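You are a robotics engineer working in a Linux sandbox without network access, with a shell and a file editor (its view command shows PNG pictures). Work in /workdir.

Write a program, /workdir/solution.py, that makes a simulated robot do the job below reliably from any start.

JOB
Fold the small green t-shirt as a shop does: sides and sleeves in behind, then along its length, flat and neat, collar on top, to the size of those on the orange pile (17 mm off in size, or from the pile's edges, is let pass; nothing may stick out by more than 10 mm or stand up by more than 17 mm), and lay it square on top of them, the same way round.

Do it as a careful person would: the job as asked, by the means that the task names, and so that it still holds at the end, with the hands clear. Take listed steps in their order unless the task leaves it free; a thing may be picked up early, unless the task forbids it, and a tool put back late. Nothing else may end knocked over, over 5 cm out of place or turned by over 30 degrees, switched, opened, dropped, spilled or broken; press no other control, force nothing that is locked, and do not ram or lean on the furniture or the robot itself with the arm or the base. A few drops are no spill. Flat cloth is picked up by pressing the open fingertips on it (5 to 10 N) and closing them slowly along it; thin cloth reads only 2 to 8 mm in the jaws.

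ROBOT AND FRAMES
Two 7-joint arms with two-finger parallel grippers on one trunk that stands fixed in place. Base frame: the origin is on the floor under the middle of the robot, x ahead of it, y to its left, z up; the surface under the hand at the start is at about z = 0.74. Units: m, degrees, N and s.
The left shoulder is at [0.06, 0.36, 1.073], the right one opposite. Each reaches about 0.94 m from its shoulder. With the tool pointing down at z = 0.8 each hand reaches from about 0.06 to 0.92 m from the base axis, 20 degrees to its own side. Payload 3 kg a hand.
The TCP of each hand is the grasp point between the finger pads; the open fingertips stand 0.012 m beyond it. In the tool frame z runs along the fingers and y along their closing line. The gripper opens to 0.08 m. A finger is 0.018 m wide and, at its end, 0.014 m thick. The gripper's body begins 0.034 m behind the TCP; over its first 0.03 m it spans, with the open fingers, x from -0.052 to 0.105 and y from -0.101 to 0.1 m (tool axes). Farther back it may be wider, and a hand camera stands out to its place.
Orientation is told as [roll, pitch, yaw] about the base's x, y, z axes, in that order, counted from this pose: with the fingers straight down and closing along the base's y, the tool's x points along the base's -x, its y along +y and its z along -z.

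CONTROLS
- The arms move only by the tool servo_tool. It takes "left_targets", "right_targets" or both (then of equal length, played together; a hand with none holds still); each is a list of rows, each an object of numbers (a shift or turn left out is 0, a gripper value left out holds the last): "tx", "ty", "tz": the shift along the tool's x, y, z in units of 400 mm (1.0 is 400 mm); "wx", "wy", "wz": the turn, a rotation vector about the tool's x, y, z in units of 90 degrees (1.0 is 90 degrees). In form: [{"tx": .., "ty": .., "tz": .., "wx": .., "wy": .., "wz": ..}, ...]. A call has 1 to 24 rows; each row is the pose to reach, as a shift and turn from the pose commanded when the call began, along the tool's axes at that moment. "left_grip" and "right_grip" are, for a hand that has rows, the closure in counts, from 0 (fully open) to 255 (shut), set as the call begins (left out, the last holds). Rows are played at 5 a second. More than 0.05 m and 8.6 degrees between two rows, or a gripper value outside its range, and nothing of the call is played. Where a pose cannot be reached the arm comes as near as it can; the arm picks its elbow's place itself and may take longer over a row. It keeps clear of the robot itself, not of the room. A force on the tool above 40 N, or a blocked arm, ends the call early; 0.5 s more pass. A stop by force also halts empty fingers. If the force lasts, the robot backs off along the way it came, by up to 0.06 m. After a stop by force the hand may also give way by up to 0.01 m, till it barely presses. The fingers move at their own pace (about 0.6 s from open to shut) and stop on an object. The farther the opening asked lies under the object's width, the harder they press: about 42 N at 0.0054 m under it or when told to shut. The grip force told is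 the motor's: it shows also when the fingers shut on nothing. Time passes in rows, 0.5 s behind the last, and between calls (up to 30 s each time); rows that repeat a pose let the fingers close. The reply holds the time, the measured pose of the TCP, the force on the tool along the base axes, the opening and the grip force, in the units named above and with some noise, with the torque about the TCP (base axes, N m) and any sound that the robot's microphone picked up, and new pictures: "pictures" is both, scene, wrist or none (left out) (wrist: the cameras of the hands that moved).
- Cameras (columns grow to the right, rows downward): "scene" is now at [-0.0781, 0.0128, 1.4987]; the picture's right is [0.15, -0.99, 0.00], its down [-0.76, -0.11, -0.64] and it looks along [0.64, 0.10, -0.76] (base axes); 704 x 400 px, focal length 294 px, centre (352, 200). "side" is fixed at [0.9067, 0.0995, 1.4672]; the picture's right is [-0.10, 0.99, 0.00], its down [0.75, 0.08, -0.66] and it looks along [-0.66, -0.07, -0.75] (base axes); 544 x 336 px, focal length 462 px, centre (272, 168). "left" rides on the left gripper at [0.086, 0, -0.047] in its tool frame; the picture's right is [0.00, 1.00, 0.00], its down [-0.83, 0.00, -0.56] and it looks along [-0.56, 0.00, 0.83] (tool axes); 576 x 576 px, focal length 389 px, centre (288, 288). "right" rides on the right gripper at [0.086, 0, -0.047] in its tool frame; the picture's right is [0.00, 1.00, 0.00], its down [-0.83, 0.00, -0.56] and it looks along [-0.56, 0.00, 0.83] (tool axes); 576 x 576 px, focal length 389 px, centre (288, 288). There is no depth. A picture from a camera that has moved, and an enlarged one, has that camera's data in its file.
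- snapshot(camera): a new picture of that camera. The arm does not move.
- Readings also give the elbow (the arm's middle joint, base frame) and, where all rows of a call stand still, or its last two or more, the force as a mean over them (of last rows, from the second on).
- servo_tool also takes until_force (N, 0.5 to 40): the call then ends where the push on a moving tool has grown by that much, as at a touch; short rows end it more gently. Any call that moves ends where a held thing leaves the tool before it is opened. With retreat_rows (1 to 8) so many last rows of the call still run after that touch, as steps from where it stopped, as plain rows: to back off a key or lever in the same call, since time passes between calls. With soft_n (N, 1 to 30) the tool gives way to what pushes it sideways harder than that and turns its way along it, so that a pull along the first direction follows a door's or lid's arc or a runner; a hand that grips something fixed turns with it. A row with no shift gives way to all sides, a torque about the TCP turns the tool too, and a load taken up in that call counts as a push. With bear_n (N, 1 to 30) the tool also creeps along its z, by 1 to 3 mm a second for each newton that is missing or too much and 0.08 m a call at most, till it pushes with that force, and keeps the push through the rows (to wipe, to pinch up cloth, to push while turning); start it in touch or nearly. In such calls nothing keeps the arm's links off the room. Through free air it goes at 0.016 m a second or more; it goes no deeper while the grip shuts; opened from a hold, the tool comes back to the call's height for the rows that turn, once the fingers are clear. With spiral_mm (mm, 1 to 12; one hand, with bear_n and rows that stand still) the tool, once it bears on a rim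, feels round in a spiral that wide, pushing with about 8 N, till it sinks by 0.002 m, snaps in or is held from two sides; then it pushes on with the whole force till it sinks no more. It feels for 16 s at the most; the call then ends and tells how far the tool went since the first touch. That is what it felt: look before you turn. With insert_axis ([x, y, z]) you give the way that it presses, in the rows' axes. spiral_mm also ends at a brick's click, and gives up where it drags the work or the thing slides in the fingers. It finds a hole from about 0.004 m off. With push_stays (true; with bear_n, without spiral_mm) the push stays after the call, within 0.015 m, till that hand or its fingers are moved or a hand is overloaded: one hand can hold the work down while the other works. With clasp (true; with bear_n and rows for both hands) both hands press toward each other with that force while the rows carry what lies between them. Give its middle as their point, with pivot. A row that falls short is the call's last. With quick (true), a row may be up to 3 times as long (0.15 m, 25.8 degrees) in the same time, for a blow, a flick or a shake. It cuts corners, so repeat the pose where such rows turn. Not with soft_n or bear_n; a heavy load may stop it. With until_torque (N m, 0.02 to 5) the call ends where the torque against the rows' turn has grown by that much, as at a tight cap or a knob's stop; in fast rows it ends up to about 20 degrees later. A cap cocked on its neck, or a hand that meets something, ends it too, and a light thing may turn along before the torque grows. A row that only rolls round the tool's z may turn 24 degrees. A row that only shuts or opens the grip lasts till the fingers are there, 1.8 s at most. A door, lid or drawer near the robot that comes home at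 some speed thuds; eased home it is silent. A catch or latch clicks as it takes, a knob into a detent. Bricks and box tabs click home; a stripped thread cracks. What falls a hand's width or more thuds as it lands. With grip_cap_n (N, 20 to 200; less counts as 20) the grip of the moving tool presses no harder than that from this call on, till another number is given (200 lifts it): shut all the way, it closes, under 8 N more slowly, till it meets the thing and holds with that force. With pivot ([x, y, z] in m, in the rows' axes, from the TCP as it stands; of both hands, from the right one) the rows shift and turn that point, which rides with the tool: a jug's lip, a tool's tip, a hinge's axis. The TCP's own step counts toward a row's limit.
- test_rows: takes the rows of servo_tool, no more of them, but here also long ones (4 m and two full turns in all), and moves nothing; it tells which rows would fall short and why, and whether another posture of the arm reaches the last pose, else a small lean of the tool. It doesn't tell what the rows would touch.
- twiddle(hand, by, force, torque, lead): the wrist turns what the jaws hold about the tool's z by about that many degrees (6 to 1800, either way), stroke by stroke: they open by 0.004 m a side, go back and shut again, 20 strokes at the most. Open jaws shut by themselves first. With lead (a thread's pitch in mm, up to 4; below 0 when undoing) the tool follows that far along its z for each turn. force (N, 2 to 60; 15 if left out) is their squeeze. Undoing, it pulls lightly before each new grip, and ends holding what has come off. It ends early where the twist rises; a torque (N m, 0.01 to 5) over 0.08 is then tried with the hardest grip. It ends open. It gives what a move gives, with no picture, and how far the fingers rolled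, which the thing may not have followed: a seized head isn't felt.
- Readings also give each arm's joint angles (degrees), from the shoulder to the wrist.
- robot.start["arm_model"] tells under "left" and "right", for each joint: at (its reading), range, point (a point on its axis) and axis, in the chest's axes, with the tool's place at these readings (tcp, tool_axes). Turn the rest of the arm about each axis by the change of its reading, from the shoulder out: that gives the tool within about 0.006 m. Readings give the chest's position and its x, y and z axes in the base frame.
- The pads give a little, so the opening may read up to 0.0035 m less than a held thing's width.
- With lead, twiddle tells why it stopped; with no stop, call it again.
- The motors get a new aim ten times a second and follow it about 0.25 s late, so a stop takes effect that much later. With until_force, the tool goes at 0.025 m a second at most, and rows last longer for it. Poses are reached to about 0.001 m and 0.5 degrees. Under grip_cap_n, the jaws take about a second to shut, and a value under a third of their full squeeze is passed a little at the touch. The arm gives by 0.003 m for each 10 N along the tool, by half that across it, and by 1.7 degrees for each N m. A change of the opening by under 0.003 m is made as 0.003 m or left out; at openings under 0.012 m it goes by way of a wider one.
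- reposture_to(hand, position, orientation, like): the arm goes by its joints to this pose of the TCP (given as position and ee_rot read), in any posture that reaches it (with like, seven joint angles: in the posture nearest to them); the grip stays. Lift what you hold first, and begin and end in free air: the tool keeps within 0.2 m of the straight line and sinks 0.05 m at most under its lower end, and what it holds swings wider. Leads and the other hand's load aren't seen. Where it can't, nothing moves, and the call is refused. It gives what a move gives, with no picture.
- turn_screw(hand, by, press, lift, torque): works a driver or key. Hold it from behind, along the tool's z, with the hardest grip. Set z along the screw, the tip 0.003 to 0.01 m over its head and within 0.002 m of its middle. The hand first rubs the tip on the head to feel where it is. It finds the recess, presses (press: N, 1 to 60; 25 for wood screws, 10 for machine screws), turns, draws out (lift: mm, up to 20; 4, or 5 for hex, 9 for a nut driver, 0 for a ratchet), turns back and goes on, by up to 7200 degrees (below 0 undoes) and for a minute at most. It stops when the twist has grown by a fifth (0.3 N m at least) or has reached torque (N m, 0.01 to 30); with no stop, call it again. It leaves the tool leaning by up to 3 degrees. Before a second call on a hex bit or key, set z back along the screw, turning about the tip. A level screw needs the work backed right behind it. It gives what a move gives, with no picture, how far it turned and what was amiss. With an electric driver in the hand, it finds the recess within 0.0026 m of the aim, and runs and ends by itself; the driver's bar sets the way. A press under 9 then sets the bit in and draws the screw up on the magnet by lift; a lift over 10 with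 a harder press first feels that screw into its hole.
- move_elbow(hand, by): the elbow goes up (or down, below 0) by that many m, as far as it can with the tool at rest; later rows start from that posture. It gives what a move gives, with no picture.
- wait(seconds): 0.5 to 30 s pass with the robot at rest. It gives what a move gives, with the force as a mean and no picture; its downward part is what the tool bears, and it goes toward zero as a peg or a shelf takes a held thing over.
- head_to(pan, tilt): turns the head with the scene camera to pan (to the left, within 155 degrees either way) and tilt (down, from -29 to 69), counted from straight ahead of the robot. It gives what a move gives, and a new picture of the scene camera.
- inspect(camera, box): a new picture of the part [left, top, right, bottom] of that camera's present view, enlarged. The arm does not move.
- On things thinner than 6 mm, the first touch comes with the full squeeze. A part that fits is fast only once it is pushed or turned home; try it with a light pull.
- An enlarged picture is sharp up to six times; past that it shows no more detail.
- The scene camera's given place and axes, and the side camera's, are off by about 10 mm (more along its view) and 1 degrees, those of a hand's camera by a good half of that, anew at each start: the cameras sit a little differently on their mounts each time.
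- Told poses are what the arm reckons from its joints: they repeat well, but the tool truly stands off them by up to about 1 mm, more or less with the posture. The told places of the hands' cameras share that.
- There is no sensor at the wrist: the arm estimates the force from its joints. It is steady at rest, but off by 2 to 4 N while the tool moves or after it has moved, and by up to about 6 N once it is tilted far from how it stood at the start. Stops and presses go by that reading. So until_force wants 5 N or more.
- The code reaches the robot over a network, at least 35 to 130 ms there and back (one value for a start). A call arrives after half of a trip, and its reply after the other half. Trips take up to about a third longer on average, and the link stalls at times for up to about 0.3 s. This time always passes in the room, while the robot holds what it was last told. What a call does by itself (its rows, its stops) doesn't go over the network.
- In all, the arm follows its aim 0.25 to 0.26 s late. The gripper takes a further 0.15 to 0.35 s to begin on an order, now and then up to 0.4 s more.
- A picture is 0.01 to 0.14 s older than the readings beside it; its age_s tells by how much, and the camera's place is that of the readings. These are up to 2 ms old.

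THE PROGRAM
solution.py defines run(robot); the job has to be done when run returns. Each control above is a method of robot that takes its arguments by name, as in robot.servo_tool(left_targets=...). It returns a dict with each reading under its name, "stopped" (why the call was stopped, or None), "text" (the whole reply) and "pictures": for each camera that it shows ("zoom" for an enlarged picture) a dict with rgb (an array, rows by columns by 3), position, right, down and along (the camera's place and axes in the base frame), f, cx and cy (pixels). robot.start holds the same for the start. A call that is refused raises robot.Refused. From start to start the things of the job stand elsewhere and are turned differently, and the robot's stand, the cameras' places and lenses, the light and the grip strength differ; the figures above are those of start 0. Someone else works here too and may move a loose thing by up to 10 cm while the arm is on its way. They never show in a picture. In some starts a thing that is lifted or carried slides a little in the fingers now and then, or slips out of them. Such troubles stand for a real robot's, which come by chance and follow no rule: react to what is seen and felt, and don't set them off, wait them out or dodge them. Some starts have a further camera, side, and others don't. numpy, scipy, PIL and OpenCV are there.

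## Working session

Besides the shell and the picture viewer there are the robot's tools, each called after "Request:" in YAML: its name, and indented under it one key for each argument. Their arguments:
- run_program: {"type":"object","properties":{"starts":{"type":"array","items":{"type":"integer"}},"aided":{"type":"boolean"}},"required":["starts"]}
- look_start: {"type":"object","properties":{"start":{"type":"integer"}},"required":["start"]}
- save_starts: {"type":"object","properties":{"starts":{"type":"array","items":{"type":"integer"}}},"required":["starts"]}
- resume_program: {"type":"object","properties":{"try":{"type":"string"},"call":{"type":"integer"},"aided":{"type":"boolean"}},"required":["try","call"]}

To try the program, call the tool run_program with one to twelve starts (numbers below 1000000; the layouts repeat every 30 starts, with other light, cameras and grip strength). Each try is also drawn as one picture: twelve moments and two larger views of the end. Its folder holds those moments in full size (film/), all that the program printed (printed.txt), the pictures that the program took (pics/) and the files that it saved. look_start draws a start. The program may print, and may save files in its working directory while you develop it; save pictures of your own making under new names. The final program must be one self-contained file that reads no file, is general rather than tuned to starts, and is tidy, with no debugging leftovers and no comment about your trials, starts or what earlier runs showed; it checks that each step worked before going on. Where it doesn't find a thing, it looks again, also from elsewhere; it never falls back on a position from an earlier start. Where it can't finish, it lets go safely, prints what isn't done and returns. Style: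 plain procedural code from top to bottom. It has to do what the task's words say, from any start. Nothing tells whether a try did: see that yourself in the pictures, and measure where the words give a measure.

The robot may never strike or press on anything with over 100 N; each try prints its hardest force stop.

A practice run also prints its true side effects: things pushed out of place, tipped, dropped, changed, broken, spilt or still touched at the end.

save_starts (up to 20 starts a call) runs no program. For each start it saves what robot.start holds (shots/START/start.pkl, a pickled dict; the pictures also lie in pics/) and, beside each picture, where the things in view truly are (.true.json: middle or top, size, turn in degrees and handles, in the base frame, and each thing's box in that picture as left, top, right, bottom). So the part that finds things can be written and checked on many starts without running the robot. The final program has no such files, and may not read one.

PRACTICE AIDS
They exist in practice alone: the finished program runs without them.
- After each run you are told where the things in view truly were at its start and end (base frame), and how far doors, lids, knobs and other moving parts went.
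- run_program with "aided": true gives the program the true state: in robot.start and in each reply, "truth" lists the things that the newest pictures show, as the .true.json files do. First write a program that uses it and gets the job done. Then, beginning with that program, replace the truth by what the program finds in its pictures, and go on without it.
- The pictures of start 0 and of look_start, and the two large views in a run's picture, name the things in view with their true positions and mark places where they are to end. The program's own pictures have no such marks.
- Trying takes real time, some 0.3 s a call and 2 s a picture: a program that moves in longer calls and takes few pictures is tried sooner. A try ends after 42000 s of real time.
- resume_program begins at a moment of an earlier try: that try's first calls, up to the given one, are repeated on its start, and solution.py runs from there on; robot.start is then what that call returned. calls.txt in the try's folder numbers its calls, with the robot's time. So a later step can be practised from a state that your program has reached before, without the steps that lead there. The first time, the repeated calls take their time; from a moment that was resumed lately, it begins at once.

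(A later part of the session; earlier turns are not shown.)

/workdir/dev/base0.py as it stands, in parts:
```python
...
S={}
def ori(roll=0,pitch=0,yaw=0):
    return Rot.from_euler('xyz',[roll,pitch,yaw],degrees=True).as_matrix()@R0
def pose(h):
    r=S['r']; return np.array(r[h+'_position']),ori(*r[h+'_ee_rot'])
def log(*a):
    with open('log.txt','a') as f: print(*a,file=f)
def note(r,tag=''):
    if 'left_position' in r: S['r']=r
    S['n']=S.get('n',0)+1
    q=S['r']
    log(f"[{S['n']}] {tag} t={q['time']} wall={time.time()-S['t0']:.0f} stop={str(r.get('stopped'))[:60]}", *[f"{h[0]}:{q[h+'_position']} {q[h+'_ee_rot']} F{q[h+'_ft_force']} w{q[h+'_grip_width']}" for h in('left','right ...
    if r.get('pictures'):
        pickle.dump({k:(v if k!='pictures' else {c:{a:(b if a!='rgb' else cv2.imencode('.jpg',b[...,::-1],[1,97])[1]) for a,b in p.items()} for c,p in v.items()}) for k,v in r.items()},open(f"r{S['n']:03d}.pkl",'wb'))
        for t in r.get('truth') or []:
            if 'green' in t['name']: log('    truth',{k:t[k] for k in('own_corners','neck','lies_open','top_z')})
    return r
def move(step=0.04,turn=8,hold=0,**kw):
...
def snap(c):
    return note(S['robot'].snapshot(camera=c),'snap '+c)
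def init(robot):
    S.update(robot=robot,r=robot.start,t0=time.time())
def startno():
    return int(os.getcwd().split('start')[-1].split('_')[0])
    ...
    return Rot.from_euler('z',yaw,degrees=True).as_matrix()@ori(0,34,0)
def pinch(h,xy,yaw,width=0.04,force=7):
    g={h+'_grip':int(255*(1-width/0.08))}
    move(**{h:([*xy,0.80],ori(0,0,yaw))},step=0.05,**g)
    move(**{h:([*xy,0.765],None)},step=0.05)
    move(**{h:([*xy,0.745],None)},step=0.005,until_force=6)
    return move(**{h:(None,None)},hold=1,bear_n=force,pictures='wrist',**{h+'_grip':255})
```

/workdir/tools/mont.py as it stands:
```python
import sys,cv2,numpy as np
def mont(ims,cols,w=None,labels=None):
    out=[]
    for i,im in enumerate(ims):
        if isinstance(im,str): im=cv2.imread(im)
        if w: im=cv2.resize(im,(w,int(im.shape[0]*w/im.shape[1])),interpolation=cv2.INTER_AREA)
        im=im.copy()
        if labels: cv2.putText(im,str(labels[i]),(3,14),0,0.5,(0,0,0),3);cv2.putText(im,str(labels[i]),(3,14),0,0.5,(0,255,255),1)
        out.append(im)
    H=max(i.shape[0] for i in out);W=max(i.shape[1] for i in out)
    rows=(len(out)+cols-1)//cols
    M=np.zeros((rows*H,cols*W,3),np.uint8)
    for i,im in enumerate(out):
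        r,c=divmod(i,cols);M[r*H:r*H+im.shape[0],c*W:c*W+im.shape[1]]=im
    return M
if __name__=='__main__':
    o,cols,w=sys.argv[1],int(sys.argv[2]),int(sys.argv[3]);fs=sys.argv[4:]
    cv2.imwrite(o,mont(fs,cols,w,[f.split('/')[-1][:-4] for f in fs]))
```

Request:
run_program:
  starts: [0,30,60,90,3,6,14,16,22,23,26,28]
  aided: true

```text
start 0: the program ran to its end; ended at 34 s after 27 calls; force stops 1, the hardest at 40 N; side effects: none; picture: runs/005_start0/film.png
truly, at the start (base frame, m): small green t-shirt middle [0.542, 0.08, 0.766], its own corners (two of the hem, then the upper outer ends) [[0.559, 0.072, 0.741], [0.529, 0.132, 0.741], [0.51, 0.169, 0.745], [0.603, 0.002, 0.741]], the middle of its top edge [0.549, 0.194, 0.741], 24% lying open; folded orange t-shirt middle [0.535, -0.307, 0.771], turned -101.0 degrees; folded orange t-shirt middle [0.545, -0.309, 0.75], turned -103.0 degrees
truly, at the end (base frame, m): small green t-shirt middle [0.542, 0.08, 0.766], its own corners (two of the hem, then the upper outer ends) [[0.559, 0.072, 0.741], [0.529, 0.132, 0.741], [0.51, 0.169, 0.745], [0.603, 0.002, 0.741]], the middle of its top edge [0.549, 0.194, 0.741], 24% lying open; folded orange t-shirt middle [0.535, -0.307, 0.771], turned -101.0 degrees; folded orange t-shirt middle [0.545, -0.309, 0.75], turned -103.0 degrees

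start 30: the program ran to its end; ended at 31 s after 27 calls; force stops 0; side effects: none; picture: runs/005_start30/film.png
truly, at the start (base frame, m): small green t-shirt middle [0.542, 0.08, 0.766], its own corners (two of the hem, then the upper outer ends) [[0.559, 0.072, 0.741], [0.529, 0.132, 0.741], [0.51, 0.169, 0.745], [0.603, 0.002, 0.741]], the middle of its top edge [0.549, 0.194, 0.741], 24% lying open; folded orange t-shirt middle [0.535, -0.307, 0.771], turned -101.0 degrees; folded orange t-shirt middle [0.545, -0.309, 0.75], turned -103.0 degrees
truly, at the end (base frame, m): small green t-shirt middle [0.542, 0.08, 0.766], its own corners (two of the hem, then the upper outer ends) [[0.559, 0.072, 0.741], [0.529, 0.132, 0.741], [0.51, 0.169, 0.745], [0.603, 0.002, 0.741]], the middle of its top edge [0.549, 0.194, 0.741], 24% lying open; folded orange t-shirt middle [0.535, -0.307, 0.771], turned -101.0 degrees; folded orange t-shirt middle [0.545, -0.309, 0.75], turned -103.0 degrees

start 60: the program ran to its end; ended at 32 s after 27 calls; force stops 1, the hardest at 40 N; side effects: none; picture: runs/005_start60/film.png
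truly, at the start (base frame, m): small green t-shirt middle [0.542, 0.08, 0.766], its own corners (two of the hem, then the upper outer ends) [[0.559, 0.072, 0.741], [0.529, 0.132, 0.741], [0.51, 0.169, 0.745], [0.603, 0.002, 0.741]], the middle of its top edge [0.549, 0.194, 0.741], 24% lying open; folded orange t-shirt middle [0.535, -0.307, 0.771], turned -101.0 degrees; folded orange t-shirt middle [0.545, -0.309, 0.75], turned -103.0 degrees
truly, at the end (base frame, m): small green t-shirt middle [0.542, 0.08, 0.766], its own corners (two of the hem, then the upper outer ends) [[0.559, 0.072, 0.741], [0.529, 0.132, 0.741], [0.51, 0.169, 0.745], [0.603, 0.002, 0.741]], the middle of its top edge [0.549, 0.194, 0.741], 24% lying open; folded orange t-shirt middle [0.535, -0.307, 0.771], turned -101.0 degrees; folded orange t-shirt middle [0.545, -0.309, 0.75], turned -103.0 degrees

start 90: the program ran to its end; ended at 32 s after 27 calls; force stops 0; side effects: none; picture: runs/005_start90/film.png
truly, at the start (base frame, m): small green t-shirt middle [0.542, 0.079, 0.766], its own corners (two of the hem, then the upper outer ends) [[0.559, 0.072, 0.741], [0.529, 0.131, 0.741], [0.51, 0.169, 0.745], [0.603, 0.002, 0.741]], the middle of its top edge [0.549, 0.194, 0.741], 24% lying open; folded orange t-shirt middle [0.535, -0.307, 0.771], turned -101.0 degrees; folded orange t-shirt middle [0.545, -0.309, 0.75], turned -103.0 degrees
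truly, at the end (base frame, m): small green t-shirt middle [0.542, 0.079, 0.766], its own corners (two of the hem, then the upper outer ends) [[0.559, 0.072, 0.741], [0.529, 0.131, 0.741], [0.51, 0.169, 0.745], [0.603, 0.002, 0.741]], the middle of its top edge [0.549, 0.194, 0.741], 24% lying open; folded orange t-shirt middle [0.535, -0.307, 0.771], turned -101.0 degrees; folded orange t-shirt middle [0.545, -0.309, 0.75], turned -103.0 degrees

start 3: the program ran to its end; ended at 30 s after 27 calls; force stops 0; side effects: none; picture: runs/005_start3/film.png
truly, at the start (base frame, m): small green t-shirt middle [0.55, -0.066, 0.766], its own corners (two of the hem, then the upper outer ends) [[0.569, -0.067, 0.741], [0.522, -0.02, 0.741], [0.491, 0.009, 0.745], [0.633, -0.12, 0.741]], the middle of its top edge [0.521, 0.046, 0.741], 24% lying open; folded orange t-shirt middle [0.487, -0.376, 0.771], turned -113.0 degrees; folded orange t-shirt middle [0.496, -0.372, 0.75], turned -115.0 degrees
truly, at the end (base frame, m): small green t-shirt middle [0.55, -0.066, 0.766], its own corners (two of the hem, then the upper outer ends) [[0.569, -0.067, 0.741], [0.522, -0.02, 0.741], [0.491, 0.009, 0.745], [0.633, -0.12, 0.741]], the middle of its top edge [0.521, 0.046, 0.741], 24% lying open; folded orange t-shirt middle [0.487, -0.376, 0.771], turned -113.0 degrees; folded orange t-shirt middle [0.496, -0.372, 0.75], turned -115.0 degrees

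start 6: the program ran to its end; ended at 30 s after 27 calls; force stops 0; side effects: none; picture: runs/005_start6/film.png
truly, at the start (base frame, m): small green t-shirt middle [0.697, -0.148, 0.766], its own corners (two of the hem, then the upper outer ends) [[0.713, -0.158, 0.741], [0.691, -0.095, 0.741], [0.676, -0.056, 0.745], [0.748, -0.233, 0.741]], the middle of its top edge [0.718, -0.035, 0.741], 24% lying open; folded orange t-shirt middle [0.702, -0.459, 0.771], turned -100.0 degrees; folded orange t-shirt middle [0.712, -0.461, 0.75], turned -103.0 degrees
truly, at the end (base frame, m): small green t-shirt middle [0.697, -0.148, 0.766], its own corners (two of the hem, then the upper outer ends) [[0.713, -0.158, 0.741], [0.691, -0.095, 0.741], [0.676, -0.056, 0.745], [0.748, -0.233, 0.741]], the middle of its top edge [0.718, -0.035, 0.741], 24% lying open; folded orange t-shirt middle [0.702, -0.459, 0.771], turned -100.0 degrees

start 14: the program ran to its end; ended at 31 s after 27 calls; force stops 0; side effects: none; picture: runs/005_start14/film.png
truly, at the start (base frame, m): small green t-shirt middle [0.703, 0.077, 0.766], its own corners (two of the hem, then the upper outer ends) [[0.717, 0.064, 0.741], [0.709, 0.13, 0.741], [0.703, 0.172, 0.745], [0.734, -0.016, 0.741]], the middle of its top edge [0.749, 0.183, 0.741], 24% lying open; folded orange t-shirt middle [0.8, -0.365, 0.771], turned -104.0 degrees; folded orange t-shirt middle [0.81, -0.365, 0.75], turned -107.0 degrees
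truly, at the end (base frame, m): small green t-shirt middle [0.703, 0.077, 0.766], its own corners (two of the hem, then the upper outer ends) [[0.717, 0.064, 0.741], [0.709, 0.13, 0.741], [0.703, 0.172, 0.745], [0.734, -0.016, 0.741]], the middle of its top edge [0.749, 0.183, 0.741], 24% lying open

start 16: the program ran to its end; ended at 29 s after 27 calls; force stops 0; side effects: none; picture: runs/005_start16/film.png
truly, at the start (base frame, m): small green t-shirt middle [0.501, -0.029, 0.766], its own corners (two of the hem, then the upper outer ends) [[0.52, -0.033, 0.741], [0.478, 0.019, 0.741], [0.451, 0.052, 0.745], [0.577, -0.092, 0.741]], the middle of its top edge [0.484, 0.085, 0.741], 24% lying open; folded orange t-shirt middle [0.49, -0.471, 0.771], turned -108.0 degrees; folded orange t-shirt middle [0.499, -0.47, 0.75], turned -111.0 degrees
truly, at the end (base frame, m): small green t-shirt middle [0.501, -0.029, 0.766], its own corners (two of the hem, then the upper outer ends) [[0.52, -0.033, 0.741], [0.478, 0.019, 0.741], [0.451, 0.052, 0.745], [0.577, -0.092, 0.741]], the middle of its top edge [0.484, 0.085, 0.741], 24% lying open; folded orange t-shirt middle [0.49, -0.471, 0.771], turned -108.0 degrees; folded orange t-shirt middle [0.499, -0.47, 0.75], turned -111.0 degrees

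start 22: the program ran to its end; ended at 31 s after 27 calls; force stops 0; side effects: none; picture: runs/005_start22/film.png
truly, at the start (base frame, m): small green t-shirt middle [0.581, -0.039, 0.766], its own corners (two of the hem, then the upper outer ends) [[0.6, -0.044, 0.741], [0.559, 0.009, 0.741], [0.533, 0.043, 0.745], [0.656, -0.104, 0.741]], the middle of its top edge [0.567, 0.075, 0.741], 24% lying open; folded orange t-shirt middle [0.513, -0.409, 0.771], turned -114.0 degrees; folded orange t-shirt middle [0.522, -0.404, 0.75], turned -117.0 degrees
truly, at the end (base frame, m): small green t-shirt middle [0.581, -0.039, 0.766], its own corners (two of the hem, then the upper outer ends) [[0.6, -0.044, 0.741], [0.559, 0.009, 0.741], [0.533, 0.043, 0.745], [0.656, -0.104, 0.741]], the middle of its top edge [0.567, 0.075, 0.741], 24% lying open; folded orange t-shirt middle [0.513, -0.409, 0.771], turned -114.0 degrees; folded orange t-shirt middle [0.522, -0.404, 0.75], turned -117.0 degrees

start 23: the program ran to its end; ended at 30 s after 27 calls; force stops 0; side effects: none; picture: runs/005_start23/film.png
truly, at the start (base frame, m): small green t-shirt middle [0.585, 0.115, 0.766], its own corners (two of the hem, then the upper outer ends) [[0.6, 0.103, 0.741], [0.587, 0.169, 0.741], [0.579, 0.21, 0.745], [0.623, 0.024, 0.741]], the middle of its top edge [0.624, 0.224, 0.741], 24% lying open; folded orange t-shirt middle [0.521, -0.227, 0.771], turned -68.0 degrees; folded orange t-shirt middle [0.529, -0.219, 0.75], turned -71.0 degrees
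truly, at the end (base frame, m): small green t-shirt middle [0.585, 0.115, 0.766], its own corners (two of the hem, then the upper outer ends) [[0.6, 0.103, 0.741], [0.587, 0.169, 0.741], [0.579, 0.21, 0.745], [0.623, 0.024, 0.741]], the middle of its top edge [0.624, 0.224, 0.741], 24% lying open; folded orange t-shirt middle [0.521, -0.227, 0.771], turned -68.0 degrees; folded orange t-shirt middle [0.529, -0.219, 0.75], turned -71.0 degrees

start 26: the program ran to its end; ended at 33 s after 27 calls; force stops 1, the hardest at 40 N; side effects: none; picture: runs/005_start26/film.png
truly, at the start (base frame, m): small green t-shirt middle [0.702, -0.003, 0.766], its own corners (two of the hem, then the upper outer ends) [[0.721, -0.007, 0.741], [0.679, 0.046, 0.741], [0.653, 0.078, 0.745], [0.778, -0.066, 0.741]], the middle of its top edge [0.686, 0.111, 0.741], 24% lying open; folded orange t-shirt middle [0.713, -0.23, 0.771], turned -110.0 degrees; folded orange t-shirt middle [0.723, -0.227, 0.75], turned -113.0 degrees
truly, at the end (base frame, m): small green t-shirt middle [0.702, -0.003, 0.766], its own corners (two of the hem, then the upper outer ends) [[0.721, -0.007, 0.741], [0.679, 0.046, 0.741], [0.653, 0.078, 0.745], [0.778, -0.066, 0.741]], the middle of its top edge [0.686, 0.111, 0.741], 24% lying open

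start 28: the program ran to its end; ended at 33 s after 27 calls; force stops 0; side effects: none; picture: runs/005_start28/film.png
truly, at the start (base frame, m): small green t-shirt middle [0.655, 0.026, 0.766], its own corners (two of the hem, then the upper outer ends) [[0.672, 0.016, 0.741], [0.648, 0.079, 0.741], [0.633, 0.118, 0.745], [0.708, -0.058, 0.741]], the middle of its top edge [0.674, 0.139, 0.741], 24% lying open; folded orange t-shirt middle [0.644, -0.365, 0.771], turned -90.0 degrees; folded orange t-shirt middle [0.654, -0.362, 0.75], turned -93.0 degrees
truly, at the end (base frame, m): small green t-shirt middle [0.655, 0.026, 0.766], its own corners (two of the hem, then the upper outer ends) [[0.672, 0.016, 0.741], [0.648, 0.079, 0.741], [0.633, 0.118, 0.745], [0.708, -0.058, 0.741]], the middle of its top edge [0.674, 0.139, 0.741], 24% lying open; folded orange t-shirt middle [0.644, -0.365, 0.771], turned -90.0 degrees; folded orange t-shirt middle [0.654, -0.362, 0.75], turned -93.0 degrees
```

```bash
cd /workdir; grep -H "stop=[^N]" runs/005_*/log.txt | grep -v "changed by" | cut -c1-300; grep -v truth runs/005_start0/log.txt | cut -c1-230 | grep servo; for d in runs/005_*; do grep '^\[26\]' $d/log.txt | cut -c1-110; done; python3 tools/mont.py view/a.png 5 300 $(ls runs/005_start0/pics/*_left.png | tail -5) $(ls runs/005_start0/pics/*_right.png | tail -5)  $(ls runs/005_start26/pics/*_left.png | tail -5) $(ls runs/005_start26/pics/*_right.png | tail -5)
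```

```text
runs/005_start0/log.txt:[24] servo t=29.9 wall=21 stop=stopped in row 6 (left hand): the force on the tool passed i l:[0.5416, 0.3501, 0.7525] [-0.1, -0.3, -0.1] F[2.0, -0.9, 0.5] w0.08 r:[0.3987, -0.4497, 1.0988] [0.1, 0.0, -0.2] F[-0.8, -0.1, -0.1] w0.08
runs/005_start14/log.txt:[24] servo t=26.7 wall=20 stop=stopped in row 5 (left hand): the force on the tool changed  l:[0.7026, 0.3507, 0.7524] [0.1, 0.3, -0.1] F[-0.2, -1.0, 0.6] w0.08 r:[0.4014, -0.4492, 1.1022] [-0.2, 0.3, 0.2] F[0.2, -0.2, 1.8] w0.08
runs/005_start16/log.txt:[24] servo t=25.6 wall=18 stop=stopped in row 6 (left hand): the force on the tool changed  l:[0.5007, 0.3503, 0.7523] [0.0, 0.0, -0.1] F[-1.0, -1.0, 1.4] w0.08 r:[0.4, -0.4504, 1.0983] [0.1, -0.1, 0.1] F[0.7, 0.4, -1.1] w0.08
runs/005_start22/log.txt:[24] servo t=26.2 wall=19 stop=stopped in row 5 (left hand): the force on the tool changed  l:[0.5804, 0.35, 0.7525] [0.0, 0.3, -0.1] F[-1.7, 0.3, 1.6] w0.0801 r:[0.3993, -0.4494, 1.1002] [-0.1, 0.0, 0.1] F[0.3, -0.5, -0.9] w0.0801
runs/005_start23/log.txt:[24] servo t=25.7 wall=19 stop=stopped in row 6 (left hand): the force on the tool changed  l:[0.5846, 0.3498, 0.7527] [0.1, -0.2, -0.4] F[-1.2, 2.2, -0.6] w0.0798 r:[0.4012, -0.4495, 1.0991] [0.1, 0.1, 0.3] F[-0.7, 0.3, 1.9] w0.08
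runs/005_start26/log.txt:[24] servo t=28.6 wall=20 stop=stopped in row 6 (left hand): the force on the tool passed i l:[0.7025, 0.3505, 0.752] [0.1, 0.0, 0.0] F[-1.3, 1.0, -0.4] w0.08 r:[0.3995, -0.4493, 1.1006] [0.0, 0.2, 0.2] F[0.8, 0.0, -0.2] w0.08
runs/005_start28/log.txt:[24] servo t=29.6 wall=21 stop=stopped in row 5 (left hand): the force on the tool changed  l:[0.6541, 0.3495, 0.7526] [-0.1, 0.1, 0.1] F[-0.4, 3.0, -0.1] w0.08 r:[0.3981, -0.4493, 1.1001] [0.1, -0.2, -0.2] F[-2.4, 0.3, 0.8] w0.08
runs/005_start3/log.txt:[24] servo t=26.4 wall=20 stop=stopped in row 6 (left hand): the force on the tool changed  l:[0.5488, 0.3497, 0.752] [0.0, 0.1, -0.1] F[-0.1, 1.9, 0.0] w0.0801 r:[0.3995, -0.4491, 1.1003] [-0.2, 0.0, -0.2] F[0.9, 0.5, -2.3] w0.0801
runs/005_start30/log.txt:[24] servo t=27.8 wall=21 stop=stopped in row 6 (left hand): the force on the tool changed  l:[0.5432, 0.3496, 0.7523] [-0.1, -0.1, 0.0] F[-2.1, -0.9, 2.1] w0.08 r:[0.3993, -0.4494, 1.1] [0.1, 0.0, -0.2] F[0.4, 0.7, 0.5] w0.08
runs/005_start6/log.txt:[24] servo t=25.7 wall=19 stop=stopped in row 6 (left hand): the force on the tool changed  l:[0.696, 0.3498, 0.7519] [0.0, 0.0, 0.0] F[0.5, 0.8, 1.3] w0.08 r:[0.3988, -0.4496, 1.0992] [0.1, 0.0, -0.2] F[-0.5, 0.4, 2.1] w0.08
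runs/005_start60/log.txt:[24] servo t=27.9 wall=20 stop=stopped in row 6 (left hand): the force on the tool passed i l:[0.5421, 0.3501, 0.7528] [0.1, 0.0, 0.2] F[1.0, 0.0, 0.4] w0.0801 r:[0.3998, -0.4493, 1.1] [0.0, -0.3, -0.1] F[-0.2, 2.2, -0.1] w0.0801
runs/005_start90/log.txt:[24] servo t=27.9 wall=20 stop=stopped in row 6 (left hand): the force on the tool changed  l:[0.5423, 0.3499, 0.7522] [0.0, 0.1, -0.1] F[0.2, -0.6, 1.9] w0.0801 r:[0.4013, -0.4493, 1.0997] [-0.2, 0.1, 0.0] F[-0.4, -0.7, 1.3] w0.0801
[1] servo t=2.0 wall=1 stop=None l:[0.3923, 0.0802, 1.0676] [0.0, 0.0, 0.1] F[0.4, -0.9, -1.1] w0.08 r:[0.399, -0.4502, 1.0996] [0.1, 0.1, 0.0] F[0.0, -1.0, -1.1] w0.08
[3] servo t=4.2 wall=3 stop=None l:[0.5344, 0.1791, 1.0869] [-0.2, 9.0, -85.2] F[-0.3, -1.1, 0.1] w0.08 r:[0.4008, -0.4497, 1.1002] [0.1, 0.0, 0.0] F[-1.6, -0.2, 0.3] w0.08
[5] servo t=5.7 wall=4 stop=None l:[0.5452, 0.0359, 1.0395] [0.4, 33.9, -84.7] F[-0.7, -2.9, 1.2] w0.08 r:[0.3996, -0.4498, 1.1] [0.0, 0.0, -0.1] F[0.1, -0.7, 0.1] w0.08
[7] servo t=9.8 wall=7 stop=None l:[0.583, 0.0651, 1.1794] [-0.2, 33.7, -19.9] F[0.8, -1.0, -1.5] w0.08 r:[0.3998, -0.45, 1.1002] [0.0, 0.0, -0.1] F[-0.8, 1.2, -1.4] w0.08
[9] servo t=12.0 wall=8 stop=None l:[0.5807, 0.1032, 1.0392] [-0.1, 34.2, 30.2] F[-0.1, -2.9, -1.1] w0.08 r:[0.4, -0.4501, 1.1] [0.0, 0.0, -0.1] F[-0.3, 0.4, 0.2] w0.08
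[11] servo t=14.6 wall=10 stop=None l:[0.4005, 0.4503, 1.1006] [0.1, -0.3, -0.4] F[0.6, -2.1, -1.8] w0.08 r:[0.3905, 0.0793, 1.0657] [-0.3, -0.2, 0.1] F[0.3, 1.0, -0.9] w0.08
[13] servo t=16.8 wall=12 stop=None l:[0.4006, 0.4502, 1.0997] [0.1, 0.1, 0.2] F[-0.4, -2.4, -2.2] w0.08 r:[0.534, -0.0197, 1.0862] [0.1, 9.0, 85.4] F[-0.3, 0.2, -1.4] w0.08
[15] servo t=19.1 wall=13 stop=None l:[0.3998, 0.4496, 1.0998] [0.1, 0.1, 0.2] F[-0.8, -2.8, -1.4] w0.08 r:[0.5464, 0.1211, 1.0419] [-0.2, 33.1, 84.5] F[0.2, -0.8, -0.2] w0.08
[17] servo t=20.1 wall=14 stop=None l:[0.3999, 0.4496, 1.0997] [0.1, 0.2, 0.2] F[-0.5, -1.5, -1.0] w0.08 r:[0.5466, 0.1213, 1.0425] [-0.1, 33.2, 84.5] F[0.0, 0.6, -0.8] w0.08
[19] servo t=21.6 wall=16 stop=None l:[0.3999, 0.4495, 1.0997] [0.1, 0.2, 0.2] F[-0.5, -1.5, -1.0] w0.08 r:[0.5459, 0.1195, 1.0421] [-0.1, 33.3, 83.5] F[-0.5, -1.6, -1.1] w0.08
[21] servo t=25.0 wall=18 stop=None l:[0.4004, 0.4503, 1.0996] [-0.1, 0.0, -0.1] F[0.5, -1.9, -1.5] w0.08 r:[0.3977, -0.4499, 1.0985] [0.5, -0.4, -0.1] F[-0.1, 0.6, -1.4] w0.08
[23] servo t=28.1 wall=20 stop=None l:[0.5428, 0.3493, 0.7715] [-0.1, -0.2, -0.1] F[-0.3, -1.1, -1.5] w0.08 r:[0.3982, -0.4498, 1.0991] [0.1, -0.1, -0.2] F[-1.9, -0.4, -1.1] w0.08
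[24] servo t=29.9 wall=21 stop=stopped in row 6 (left hand): the force on the tool passed i l:[0.5416, 0.3501, 0.7525] [-0.1, -0.3, -0.1] F[2.0, -0.9, 0.5] w0.08 r:[0.3987, -0.4497, 1.0988] [0.1, 0.0, -0.2] F[-0.8, -0.1, -0.1] w0.
[25] servo t=31.4 wall=22 stop=None l:[0.5418, 0.3501, 0.7524] [0.0, -0.3, 0.0] F[0.8, -0.6, 5.4] w0.0798 r:[0.3985, -0.4497, 1.0989] [0.1, 0.0, -0.2] F[-1.0, 0.0, 0.0] w0.08
[27] servo t=33.9 wall=24 stop=None l:[0.5414, 0.3502, 0.8973] [-0.2, -0.4, -0.1] F[0.1, -1.7, -1.1] w0.08 r:[0.3985, -0.4493, 1.0991] [0.1, 0.0, -0.2] F[-1.5, -0.5, -0.3] w0.08
[26]  t=32.5 wall=23 stop=None l:[0.5418, 0.3501, 0.7524] [0.0, -0.3, 0.0] F[0.6, -0.5, 5.5] w0.0798 r:[0.3985
[26]  t=29.2 wall=22 stop=None l:[0.7034, 0.3502, 0.7522] [0.1, 0.1, 0.0] F[-0.7, -0.7, 5.5] w0.08 r:[0.4013, 
[26]  t=28.0 wall=20 stop=None l:[0.5012, 0.3502, 0.7523] [0.0, 0.0, -0.1] F[-1.1, -1.1, 6.0] w0.08 r:[0.3999,
[26]  t=28.6 wall=21 stop=None l:[0.5809, 0.3497, 0.7524] [0.0, 0.1, -0.1] F[-3.0, 0.0, 6.3] w0.0799 r:[0.3992
[26]  t=28.1 wall=20 stop=None l:[0.5853, 0.3496, 0.7526] [0.0, -0.2, -0.5] F[-3.5, 1.3, 5.8] w0.0798 r:[0.401
[26]  t=31.1 wall=22 stop=None l:[0.7027, 0.3503, 0.752] [0.0, -0.2, 0.0] F[-0.5, 1.1, 4.3] w0.0798 r:[0.3993,
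[26]  t=32.1 wall=23 stop=None l:[0.6552, 0.3502, 0.7525] [0.0, 0.0, 0.1] F[-2.5, 1.9, 6.8] w0.0798 r:[0.3979,
[26]  t=28.9 wall=22 stop=None l:[0.5499, 0.3494, 0.7522] [0.0, 0.0, -0.1] F[-3.1, 1.8, 7.0] w0.0801 r:[0.3994
[26]  t=30.2 wall=22 stop=None l:[0.5431, 0.3496, 0.7523] [0.0, -0.2, 0.0] F[-1.2, -0.8, 8.6] w0.08 r:[0.3992,
[26]  t=28.2 wall=21 stop=None l:[0.6968, 0.3495, 0.7518] [0.0, -0.1, 0.0] F[-0.8, 0.4, 6.8] w0.08 r:[0.3987, 
[26]  t=30.5 wall=22 stop=None l:[0.5428, 0.3499, 0.7525] [0.0, 0.0, 0.2] F[0.3, 0.5, 7.1] w0.0798 r:[0.3996, 
[26]  t=30.4 wall=22 stop=None l:[0.5428, 0.3499, 0.7522] [0.0, 0.1, -0.1] F[-1.7, -0.4, 9.4] w0.0798 r:[0.401
```

View /workdir/view/a.png

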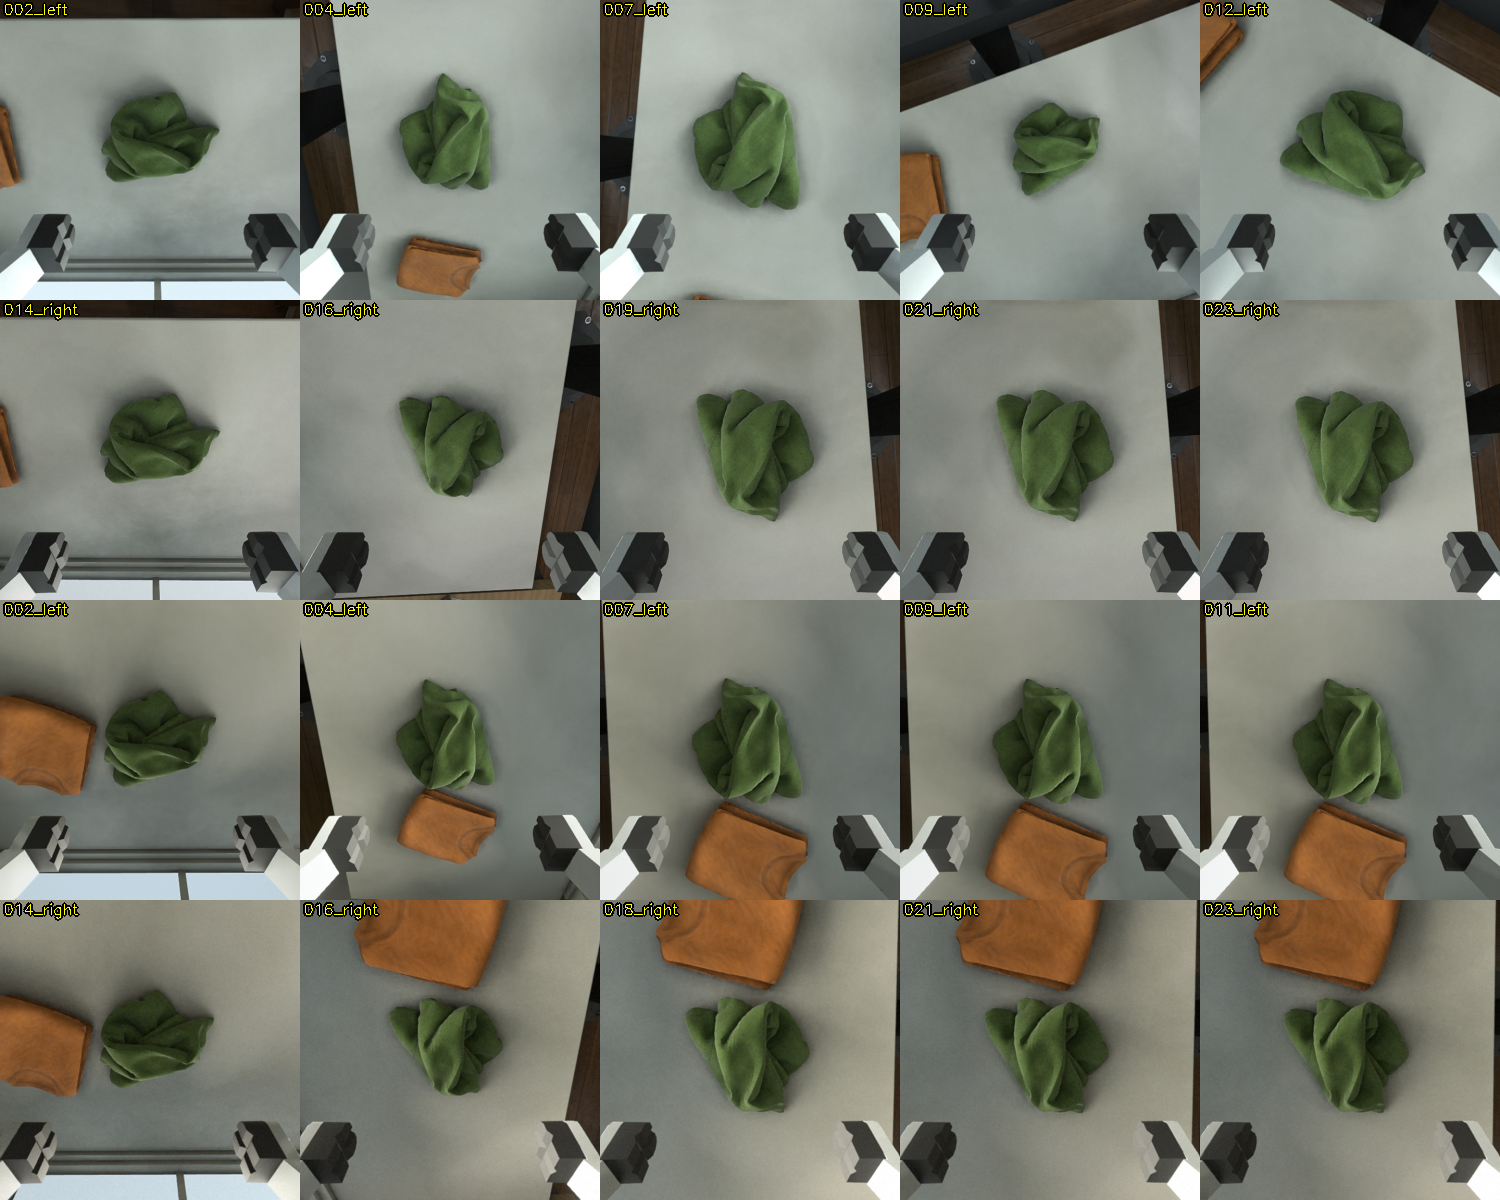

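```bash
cd /workdir; python3 - <<'E'
import pickle
for d,ns in(('005_start0',(14,16,18,20)),('005_start26',(4,6,8))):
  for n in ns:
    r=pickle.load(open(f'runs/{d}/r{n:03d}.pkl','rb'))
    print(d,n,r['left_joint angles'],r['right_joint angles'])
print(r['text']); print(r.keys())
E
cat runs/005_start0/calls.txt | head -20; ls runs/005_start0/
```

```text
1 2.0 s servo_tool
2 2.1 s snapshot
3 4.2 s servo_tool
4 4.3 s snapshot
5 5.7 s servo_tool
6 5.9 s snapshot
7 9.8 s servo_tool
8 9.9 s snapshot
9 12.0 s servo_tool
10 12.1 s snapshot
11 14.6 s servo_tool
12 14.7 s snapshot
13 16.8 s servo_tool
14 16.9 s snapshot
15 19.1 s servo_tool
16 19.3 s snapshot
17 20.1 s servo_tool
18 20.3 s snapshot
19 21.6 s servo_tool
20 21.7 s snapshot
calls.txt
film
film.png
log.txt
pics
printed.txt
r002.pkl
r004.pkl
r006.pkl
r008.pkl
r010.pkl
r012.pkl
r014.pkl
r016.pkl
r018.pkl
r020.pkl
r022.pkl
solution.pyTraceback (most recent call last):
  File "<stdin>", line 5, in <module>
KeyError: 'left_joint angles'
```

```bash
cd /workdir; cat > tools/cal1.py <<'E'
import pickle,glob,sys,cv2,numpy as np,time
from scipy.spatial.transform import Rotation as Rot
from scipy.optimize import least_squares
def load(f):
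    r=pickle.load(open(f,'rb'))
    for p in r['pictures'].values(): p['rgb']=np.ascontiguousarray(cv2.imdecode(p['rgb'],1)[...,::-1])
    return r
def frame(p,c):
    A=np.array([p['right'],p['down'],p['along']]).T
    return np.array(p['position'])+A@c[:3],A@Rot.from_rotvec(c[3:]).as_matrix()
def rays(p,c,uv):
    o,A=frame(p,c); d=np.c_[(uv[:,0]+.5-p['cx'])/p['f'],(uv[:,1]+.5-p['cy'])/p['f'],np.ones(len(uv))]@A.T
    return o,d/np.linalg.norm(d,axis=1)[:,None]
def project(p,c,X):
    o,A=frame(p,c); q=(X-o)@A
    return q[...,:2]/q[...,2:]*p['f']+[p['cx']-.5,p['cy']-.5]
def ortho(p,c,mid,half,res,z):
    g=np.arange(-half,half,res); X=np.stack([*np.meshgrid(mid[0]+g,mid[1]+g,indexing='ij'),np.full((len(g),)*2,z)],-1)
    uv=project(p,c,X).astype(np.float32)
    return cv2.remap(p['rgb'],uv[...,0],uv[...,1],cv2.INTER_CUBIC),uv
def calib(pics,mid,verbose=False):
    cs={h:np.zeros(6) for h,_ in pics}
    sift=cv2.SIFT_create(1500,contrastThreshold=0.01)
    F=[]
    for h,p in pics:
        im,uv=ortho(p,cs[h],mid,0.25,0.001,0.775)
        g=cv2.createCLAHE(4,(4,4)).apply(im[...,1])
        f=im.astype(float);sat=(f.max(2)-f.min(2))/(f.max(2)+10)
        m=((sat>0.3)&(f.max(2)>25)).astype(np.uint8)
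        k,d=sift.detectAndCompute(g,m)
        xy=np.float32([q.pt for q in k])
        F.append((xy,cv2.remap(uv,xy[None,:,0],xy[None,:,1],cv2.INTER_LINEAR)[0].astype(float),d))
    M=[]
    for i in range(len(pics)):
        for j in range(i):
            D=np.linalg.norm(F[i][2][:,None]-F[j][2][None],axis=2)
            D[np.linalg.norm(F[i][0][:,None]-F[j][0][None],axis=2)>60]=1e4
            b=D.argmin(1);s=np.sort(D,1)
            ok=(s[:,0]<0.75*s[:,1])&(s[:,0]<250)&(D.argmin(0)[b]==np.arange(len(b)))
            M.append((i,j,F[i][1][ok],F[j][1][b[ok]]))
    if verbose: print([len(m[2]) for m in M])
    hs=list(cs)
    def res(x):
        c={h:x[6*k:6*k+6] for k,h in enumerate(hs)};out=[]
        for i,j,a,b in M:
            o1,d1=rays(pics[i][1],c[pics[i][0]],a);o2,d2=rays(pics[j][1],c[pics[j][0]],b)
            if np.linalg.norm(o1-o2)<0.03: continue
            n=np.cross(d1,d2); out.append((n@(o2-o1))/np.maximum(np.linalg.norm(n,axis=1),0.05)/0.0005)
        return np.concatenate(out+[x/np.tile([.006]*3+[.012]*3,len(hs))])
    x=np.zeros(6*len(hs))
    for fs in(10,3,1):
        s=least_squares(res,x,loss='cauchy',f_scale=fs,x_scale=0.01);x=s.x
    r=res(x)
    sd=np.sqrt(np.diag(np.linalg.inv(s.jac.T@s.jac)))
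    return {h:x[6*k:6*k+6] for k,h in enumerate(hs)},np.median(np.abs(r)),len(r),sd
if __name__=='__main__':
  np.set_printoptions(precision=1,suppress=True,linewidth=200)
  for d in sorted(glob.glob('runs/005_*')):
    R=[load(f) for f in sorted(glob.glob(d+'/r0*.pkl'))[:10]]
    pics=[next(iter(r['pictures'].items())) for r in R]
    mid=[t for t in R[0]['truth'] if 'green' in t['name']][0]['centre']
    t=time.time()
    cs,e,n,sd=calib(pics,mid)
    u=np.array([1e3]*3+[57.3]*3)
    print(d,cs['left']*u,cs['right']*u,round(e,2),n,sd[:6]*u,round(time.time()-t,1))
    for h in cs:
        c1,e,n,sd=calib([p for p in pics if p[0]==h][:3],mid); print('      ',h,(c1[h]-cs[h])*u,n,sd*u,end='')
    print()
E
python3 tools/cal1.py; python3 -c "
import pickle;r=pickle.load(open('runs/005_start0/r002.pkl','rb'));print(r['text'],r['truth'], {k:v for k,v in r['pictures']['left'].items() if k!='rgb'})"
```

```text
runs/005_start0 [-3.9  5.3  9.6  0.5 -0.1 -0.7] [-6.8 -6.1 12.2 -0.4  0.7 -0.9] 0.99 1010 [0.3 0.3 2.6 0.  0.  0.2] 3.8
       left [-1.6 -3.8 -9.1 -0.8  0.2  1.7] 82 [0.9 2.1 4.8 0.4 0.1 0.6]       right [ 2.5 21.4 21.4  3.9  0.1  0.8] 59 [1.3 1.8 7.5 0.3 0.2 0.5]
taken [{'name': 'small green t-shirt', 'centre': [0.542, 0.08, 0.766], 'corners': [[0.433, 0.123, 0.745], [0.474, 0.005, 0.771], [0.635, -0.018, 0.747], [0.583, 0.187, 0.748]], 'top_z': 0.813, 'own_corners': [[0.559, 0.072, 0.741], [0.529, 0.132, 0.741], [0.51, 0.169, 0.745], [0.603, 0.002, 0.741]], 'lies_open': 0.24, 'neck': [0.549, 0.194, 0.741]}, {'name': 'folded orange t-shirt', 'centre': [0.535, -0.307, 0.771], 'size': [0.189, 0.229, 0.021], 'yaw': -101.0, 'tilt': 0, 'foot_top_z': [0.761, 0.782]}, {'name': 'folded orange t-shirt', 'centre': [0.545, -0.309, 0.75], 'size': [0.189, 0.229, 0.021], 'yaw': -103.0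, 'tilt': 0, 'foot_top_z': [0.738, 0.762]}] {'position': array([0.3062, 0.0804, 1.1154]), 'right': array([1.e-04, 1.e+00, 3.e-04]), 'down': array([ 8.276e-01, -3.000e-04,  5.613e-01]), 'along': array([ 5.613e-01,  2.000e-04, -8.276e-01]), 'f': 389.2, 'cx': 288.0, 'cy': 288.0, 'age_s': 0.049}Traceback (most recent call last):
  File "/workdir/tools/cal1.py", line 63, in <module>
    cs,e,n,sd=calib(pics,mid)
              ~~~~~^^^^^^^^^^
  File "/workdir/tools/cal1.py", line 52, in calib
    s=least_squares(res,x,loss='cauchy',f_scale=fs,x_scale=0.01);x=s.x
    return func(*args, **kwargs)
    result = trf(vector_fun.fun, vector_fun.jac, x0, f0, J0, lb, ub, ftol, xtol,
                 gtol, max_nfev, x_scale, loss_function, tr_solver,
                 tr_options.copy(), verbose, callback=callback_wrapped)
    return trf_no_bounds(
        fun, jac, x0, f0, J0, ftol, xtol, gtol, max_nfev, x_scale,
        loss_function, tr_solver, tr_options, verbose, callback=callback)
    cost_new = loss_function(f_new, cost_only=True)
    loss(z, rho, cost_only=cost_only)
    ~~~~^^^^^^^^^^^^^^^^^^^^^^^^^^^^^
    rho[0] = np.log1p(z)
    ~~~^^^
ValueError: could not broadcast input array from shape (697,) into shape (1054,)
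```

```bash
cd /workdir; python3 - <<'E'
s=open('dev/base0.py').read()
s=s.replace("""    if r.get('pictures'):
""","""    for ln in r['text'].split('\\n'):
        if not ln.startswith(('time:','left_','right_','chest','head pan','taken')) and 'allow a turn' not in ln: log('    TXT',ln[:250])
    if 'left_joint angles' in r: log('    q',r['left_joint angles'],r['right_joint angles'])
    if r.get('truth'):
        for t in r['truth']:
            if 'green' in t['name']: S['tr']=t
    if r.get('pictures'):
""")
s=s[:s.index('def pinch')]
s+='''
def Rz(a): return Rot.from_euler('z',a,degrees=True).as_matrix()
def counts(w): return int(round(255*(1-w/0.08)))
def pinch(spots,width=0.04,force=7,via=0.83,pictures=None):
    g={h+'_grip':counts(width) for h in spots}
    move(**{h:([*xy[:2],via],R) for h,(xy,R) in spots.items()},step=0.07,turn=16,quick=True,**g)
    move(**{h:[([*xy[:2],0.775],R),([*xy[:2],0.763],R)] for h,(xy,R) in spots.items()},step=0.03)
    move(**{h:(None,None) for h in spots},hold=2,bear_n=force)
    return move(**{h:(None,None) for h in spots},bear_n=force,pictures=pictures,**{h+'_grip':255 for h in spots})
def release(hs,w=0.025):
    move(**{h:(None,None) for h in hs},**{h+'_grip':counts(w) for h in hs})
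def over(xy,h=0.55,yaw=0,lean=10):
    R=Rz(yaw)@ori(0,34-lean,0)
    along=R@np.array([-0.56,0,0.83])
    return np.array([*xy[:2],0.74])-h*along-R@np.array([0.086,0,-0.047]),R
def fast(**kw): return move(step=0.08,turn=16,quick=True,**kw)
PARK={'left':([0.40,0.50,1.05],ori()),'right':([0.40,-0.45,1.05],ori())}
def look(xy,h='left',**kw):
    o='right' if h=='left' else 'left'
    fast(**{h:over(xy,**kw),o:PARK[o]})
    return snap(h)
def own(i): return np.array(S['tr']['own_corners'][i])
'''
open('dev/base0.py','w').write(s)
E
cat > dev/e4.py <<'E'
def run(robot):
    init(robot)
    k=startno()//30
    fast(right=PARK['right'])
    if k%2==0: pinch({'left':([0.622,-0.008],ori(0,0,-45))})
    else: pinch({'left':([0.55,0.185],ori(0,0,0))})
    move(left=[([0.52,0.0,1.0],ori()),([0.52,-0.05,1.25],ori()),([0.52,0.0,1.12],ori()),([0.52,0.33,0.95],ori())],right=[PARK['right']]*3+[over([0.52,0.0],0.35,60,20)],step=0.05,pictures='both')
    i=min(range(2),key=lambda i:own(i)[1])
    log('tail',i)
    pinch({'right':(own(i),ori(0,0,0))},pictures='wrist')
    if k%2==1:
        release(['left'],0.06)
        move(left=[([0.52,0.4,1.05],ori()),PARK['left'],PARK['left'],over([0.52,0.25],0.35,-60,20)],right=[([0.52,0.1,1.0],ori()),([0.52,0.22,1.25],ori()),([0.52,0.2,1.15],ori()),([0.52,-0.1,0.95],ori())],step=0.05,pictures='both')
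        j=max((2,3),key=lambda i:own(i)[1])
        pinch({'left':(own(j),ori(0,0,0))},pictures='wrist')
    move(left=([0.65,0.28,1.12],ori()),right=([0.65,-0.08,1.12],ori()),step=0.05)
    move(left=([0.65,0.38,1.12],ori()),right=([0.65,-0.18,1.12],ori()),step=0.005,until_force=6,pictures='scene')
    yl,yr=pose('left')[0][1]-0.005,pose('right')[0][1]+0.005
    yl,yr=0.15+(yl-yr)/2,0.15-(yl-yr)/2
    if k//2==0: path=[(0.72,1.05),(0.55,0.82),(0.38,0.77)]
    elif k//2==1: path=[(0.35,1.1),(0.35,1.0),(0.55,0.82),(0.72,0.77)]
    else: path=[(0.22,1.1),(0.22,0.80),(0.7,0.78)]
    move(left=[([x,yl,z],None) for x,z in path],right=[([x,yr,z],None) for x,z in path],step=0.05,pictures='scene')
    release(['left','right'],0.05)
    move(**{h:(pose(h)[0]+[0,0,0.12],None) for h in('left','right')},step=0.05)
    look([0.55,0.15])
E
cat dev/base0.py dev/e4.py > solution.py
```

```text
(no output)
```

Request:
run_program:
  starts: [0,30,60,90,120,150]
  aided: true

```text
start 0: the program ran to its end; ended at 34 s after 17 calls; force stops 0; side effects: none; picture: runs/006_start0/film.png
truly, at the start (base frame, m): small green t-shirt middle [0.542, 0.08, 0.766], its own corners (two of the hem, then the upper outer ends) [[0.559, 0.072, 0.741], [0.529, 0.132, 0.741], [0.51, 0.169, 0.745], [0.603, 0.002, 0.741]], the middle of its top edge [0.549, 0.194, 0.741], 24% lying open; folded orange t-shirt middle [0.535, -0.307, 0.771], turned -101.0 degrees; folded orange t-shirt middle [0.545, -0.309, 0.75], turned -103.0 degrees
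truly, at the end (base frame, m): small green t-shirt middle [0.435, 0.223, 0.747], its own corners (two of the hem, then the upper outer ends) [[0.499, 0.174, 0.746], [0.299, -0.002, 0.716], [0.632, 0.094, 0.746], [0.345, 0.403, 0.741]], the middle of its top edge [0.544, 0.341, 0.742], 61% lying open; folded orange t-shirt middle [0.535, -0.307, 0.771], turned -101.0 degrees; folded orange t-shirt middle [0.545, -0.309, 0.75], turned -103.0 degrees

start 30: the program ran to its end; ended at 50 s after 24 calls; force stops 0; side effects: none; picture: runs/006_start30/film.png
truly, at the start (base frame, m): small green t-shirt middle [0.542, 0.08, 0.766], its own corners (two of the hem, then the upper outer ends) [[0.559, 0.072, 0.741], [0.529, 0.132, 0.741], [0.51, 0.169, 0.745], [0.603, 0.002, 0.741]], the middle of its top edge [0.549, 0.194, 0.741], 24% lying open; folded orange t-shirt middle [0.535, -0.307, 0.771], turned -101.0 degrees; folded orange t-shirt middle [0.545, -0.309, 0.75], turned -103.0 degrees
truly, at the end (base frame, m): small green t-shirt middle [0.502, 0.41, 0.761], its own corners (two of the hem, then the upper outer ends) [[0.683, 0.358, 0.742], [0.657, 0.414, 0.747], [0.476, 0.455, 0.741], [0.579, 0.476, 0.741]], the middle of its top edge [0.367, 0.478, 0.742], 27% lying open; folded orange t-shirt middle [0.535, -0.307, 0.771], turned -101.0 degrees; folded orange t-shirt middle [0.545, -0.309, 0.75], turned -103.0 degrees

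start 60: the program ran to its end; ended at 36 s after 17 calls; force stops 0; side effects: none; picture: runs/006_start60/film.png
truly, at the start (base frame, m): small green t-shirt middle [0.542, 0.08, 0.766], its own corners (two of the hem, then the upper outer ends) [[0.559, 0.072, 0.741], [0.529, 0.132, 0.741], [0.51, 0.169, 0.745], [0.603, 0.002, 0.741]], the middle of its top edge [0.549, 0.194, 0.741], 24% lying open; folded orange t-shirt middle [0.535, -0.307, 0.771], turned -101.0 degrees; folded orange t-shirt middle [0.545, -0.309, 0.75], turned -103.0 degrees
truly, at the end (base frame, m): small green t-shirt middle [0.644, 0.181, 0.747], its own corners (two of the hem, then the upper outer ends) [[0.6, 0.131, 0.742], [0.709, -0.054, 0.745], [0.465, 0.029, 0.748], [0.701, 0.414, 0.755]], the middle of its top edge [0.509, 0.285, 0.742], 64% lying open; folded orange t-shirt middle [0.535, -0.307, 0.771], turned -101.0 degrees; folded orange t-shirt middle [0.545, -0.309, 0.75], turned -103.0 degrees

start 90: the program ran to its end; ended at 54 s after 24 calls; force stops 0; side effects: none; picture: runs/006_start90/film.png
truly, at the start (base frame, m): small green t-shirt middle [0.542, 0.079, 0.766], its own corners (two of the hem, then the upper outer ends) [[0.559, 0.072, 0.741], [0.529, 0.131, 0.741], [0.51, 0.169, 0.745], [0.603, 0.002, 0.741]], the middle of its top edge [0.549, 0.194, 0.741], 24% lying open; folded orange t-shirt middle [0.535, -0.307, 0.771], turned -101.0 degrees; folded orange t-shirt middle [0.545, -0.309, 0.75], turned -103.0 degrees
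truly, at the end (base frame, m): small green t-shirt middle [0.667, 0.195, 0.748], its own corners (two of the hem, then the upper outer ends) [[0.745, -0.048, 0.756], [0.536, 0.051, 0.756], [0.544, 0.342, 0.754], [0.612, 0.169, 0.741]], the middle of its top edge [0.731, 0.373, 0.742], 63% lying open; folded orange t-shirt middle [0.535, -0.307, 0.771], turned -101.0 degrees; folded orange t-shirt middle [0.545, -0.309, 0.75], turned -103.0 degrees

start 120: the program ran to its end; ended at 39 s after 18 calls; force stops 0; side effects: baking tee on the floor; picture: runs/006_start120/film.png
truly, at the start (base frame, m): small green t-shirt middle [0.542, 0.08, 0.766], its own corners (two of the hem, then the upper outer ends) [[0.559, 0.072, 0.741], [0.529, 0.132, 0.741], [0.51, 0.169, 0.745], [0.603, 0.002, 0.741]], the middle of its top edge [0.549, 0.194, 0.741], 24% lying open; folded orange t-shirt middle [0.535, -0.307, 0.771], turned -101.0 degrees; folded orange t-shirt middle [0.545, -0.309, 0.75], turned -103.0 degrees
truly, at the end (base frame, m): small green t-shirt middle [0.279, -0.056, 0.017], its own corners (two of the hem, then the upper outer ends) [[0.322, 0.109, 0.025], [0.263, -0.116, 0.043], [0.287, -0.295, 0.001], [0.367, 0.116, 0.003]], the middle of its top edge [0.288, -0.072, 0.002], 30% lying open; folded orange t-shirt middle [0.535, -0.307, 0.771], turned -101.0 degrees; folded orange t-shirt middle [0.545, -0.309, 0.75], turned -103.0 degrees

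start 150: the program ran to its end; ended at 52 s after 25 calls; force stops 0; side effects: baking tee on the floor; picture: runs/006_start150/film.png
truly, at the start (base frame, m): small green t-shirt middle [0.542, 0.08, 0.766], its own corners (two of the hem, then the upper outer ends) [[0.559, 0.072, 0.741], [0.529, 0.132, 0.741], [0.51, 0.169, 0.745], [0.603, 0.002, 0.741]], the middle of its top edge [0.549, 0.194, 0.741], 24% lying open; folded orange t-shirt middle [0.535, -0.307, 0.771], turned -101.0 degrees; folded orange t-shirt middle [0.545, -0.309, 0.75], turned -103.0 degrees
truly, at the end (base frame, m): small green t-shirt middle [0.298, -0.131, 0.021], its own corners (two of the hem, then the upper outer ends) [[0.223, -0.157, 0.031], [0.234, -0.192, 0.008], [0.226, -0.17, 0.004], [0.382, -0.202, 0.001]], the middle of its top edge [0.349, -0.037, 0.002], 24% lying open; folded orange t-shirt middle [0.535, -0.307, 0.771], turned -101.0 degrees; folded orange t-shirt middle [0.545, -0.309, 0.75], turned -103.0 degrees
```

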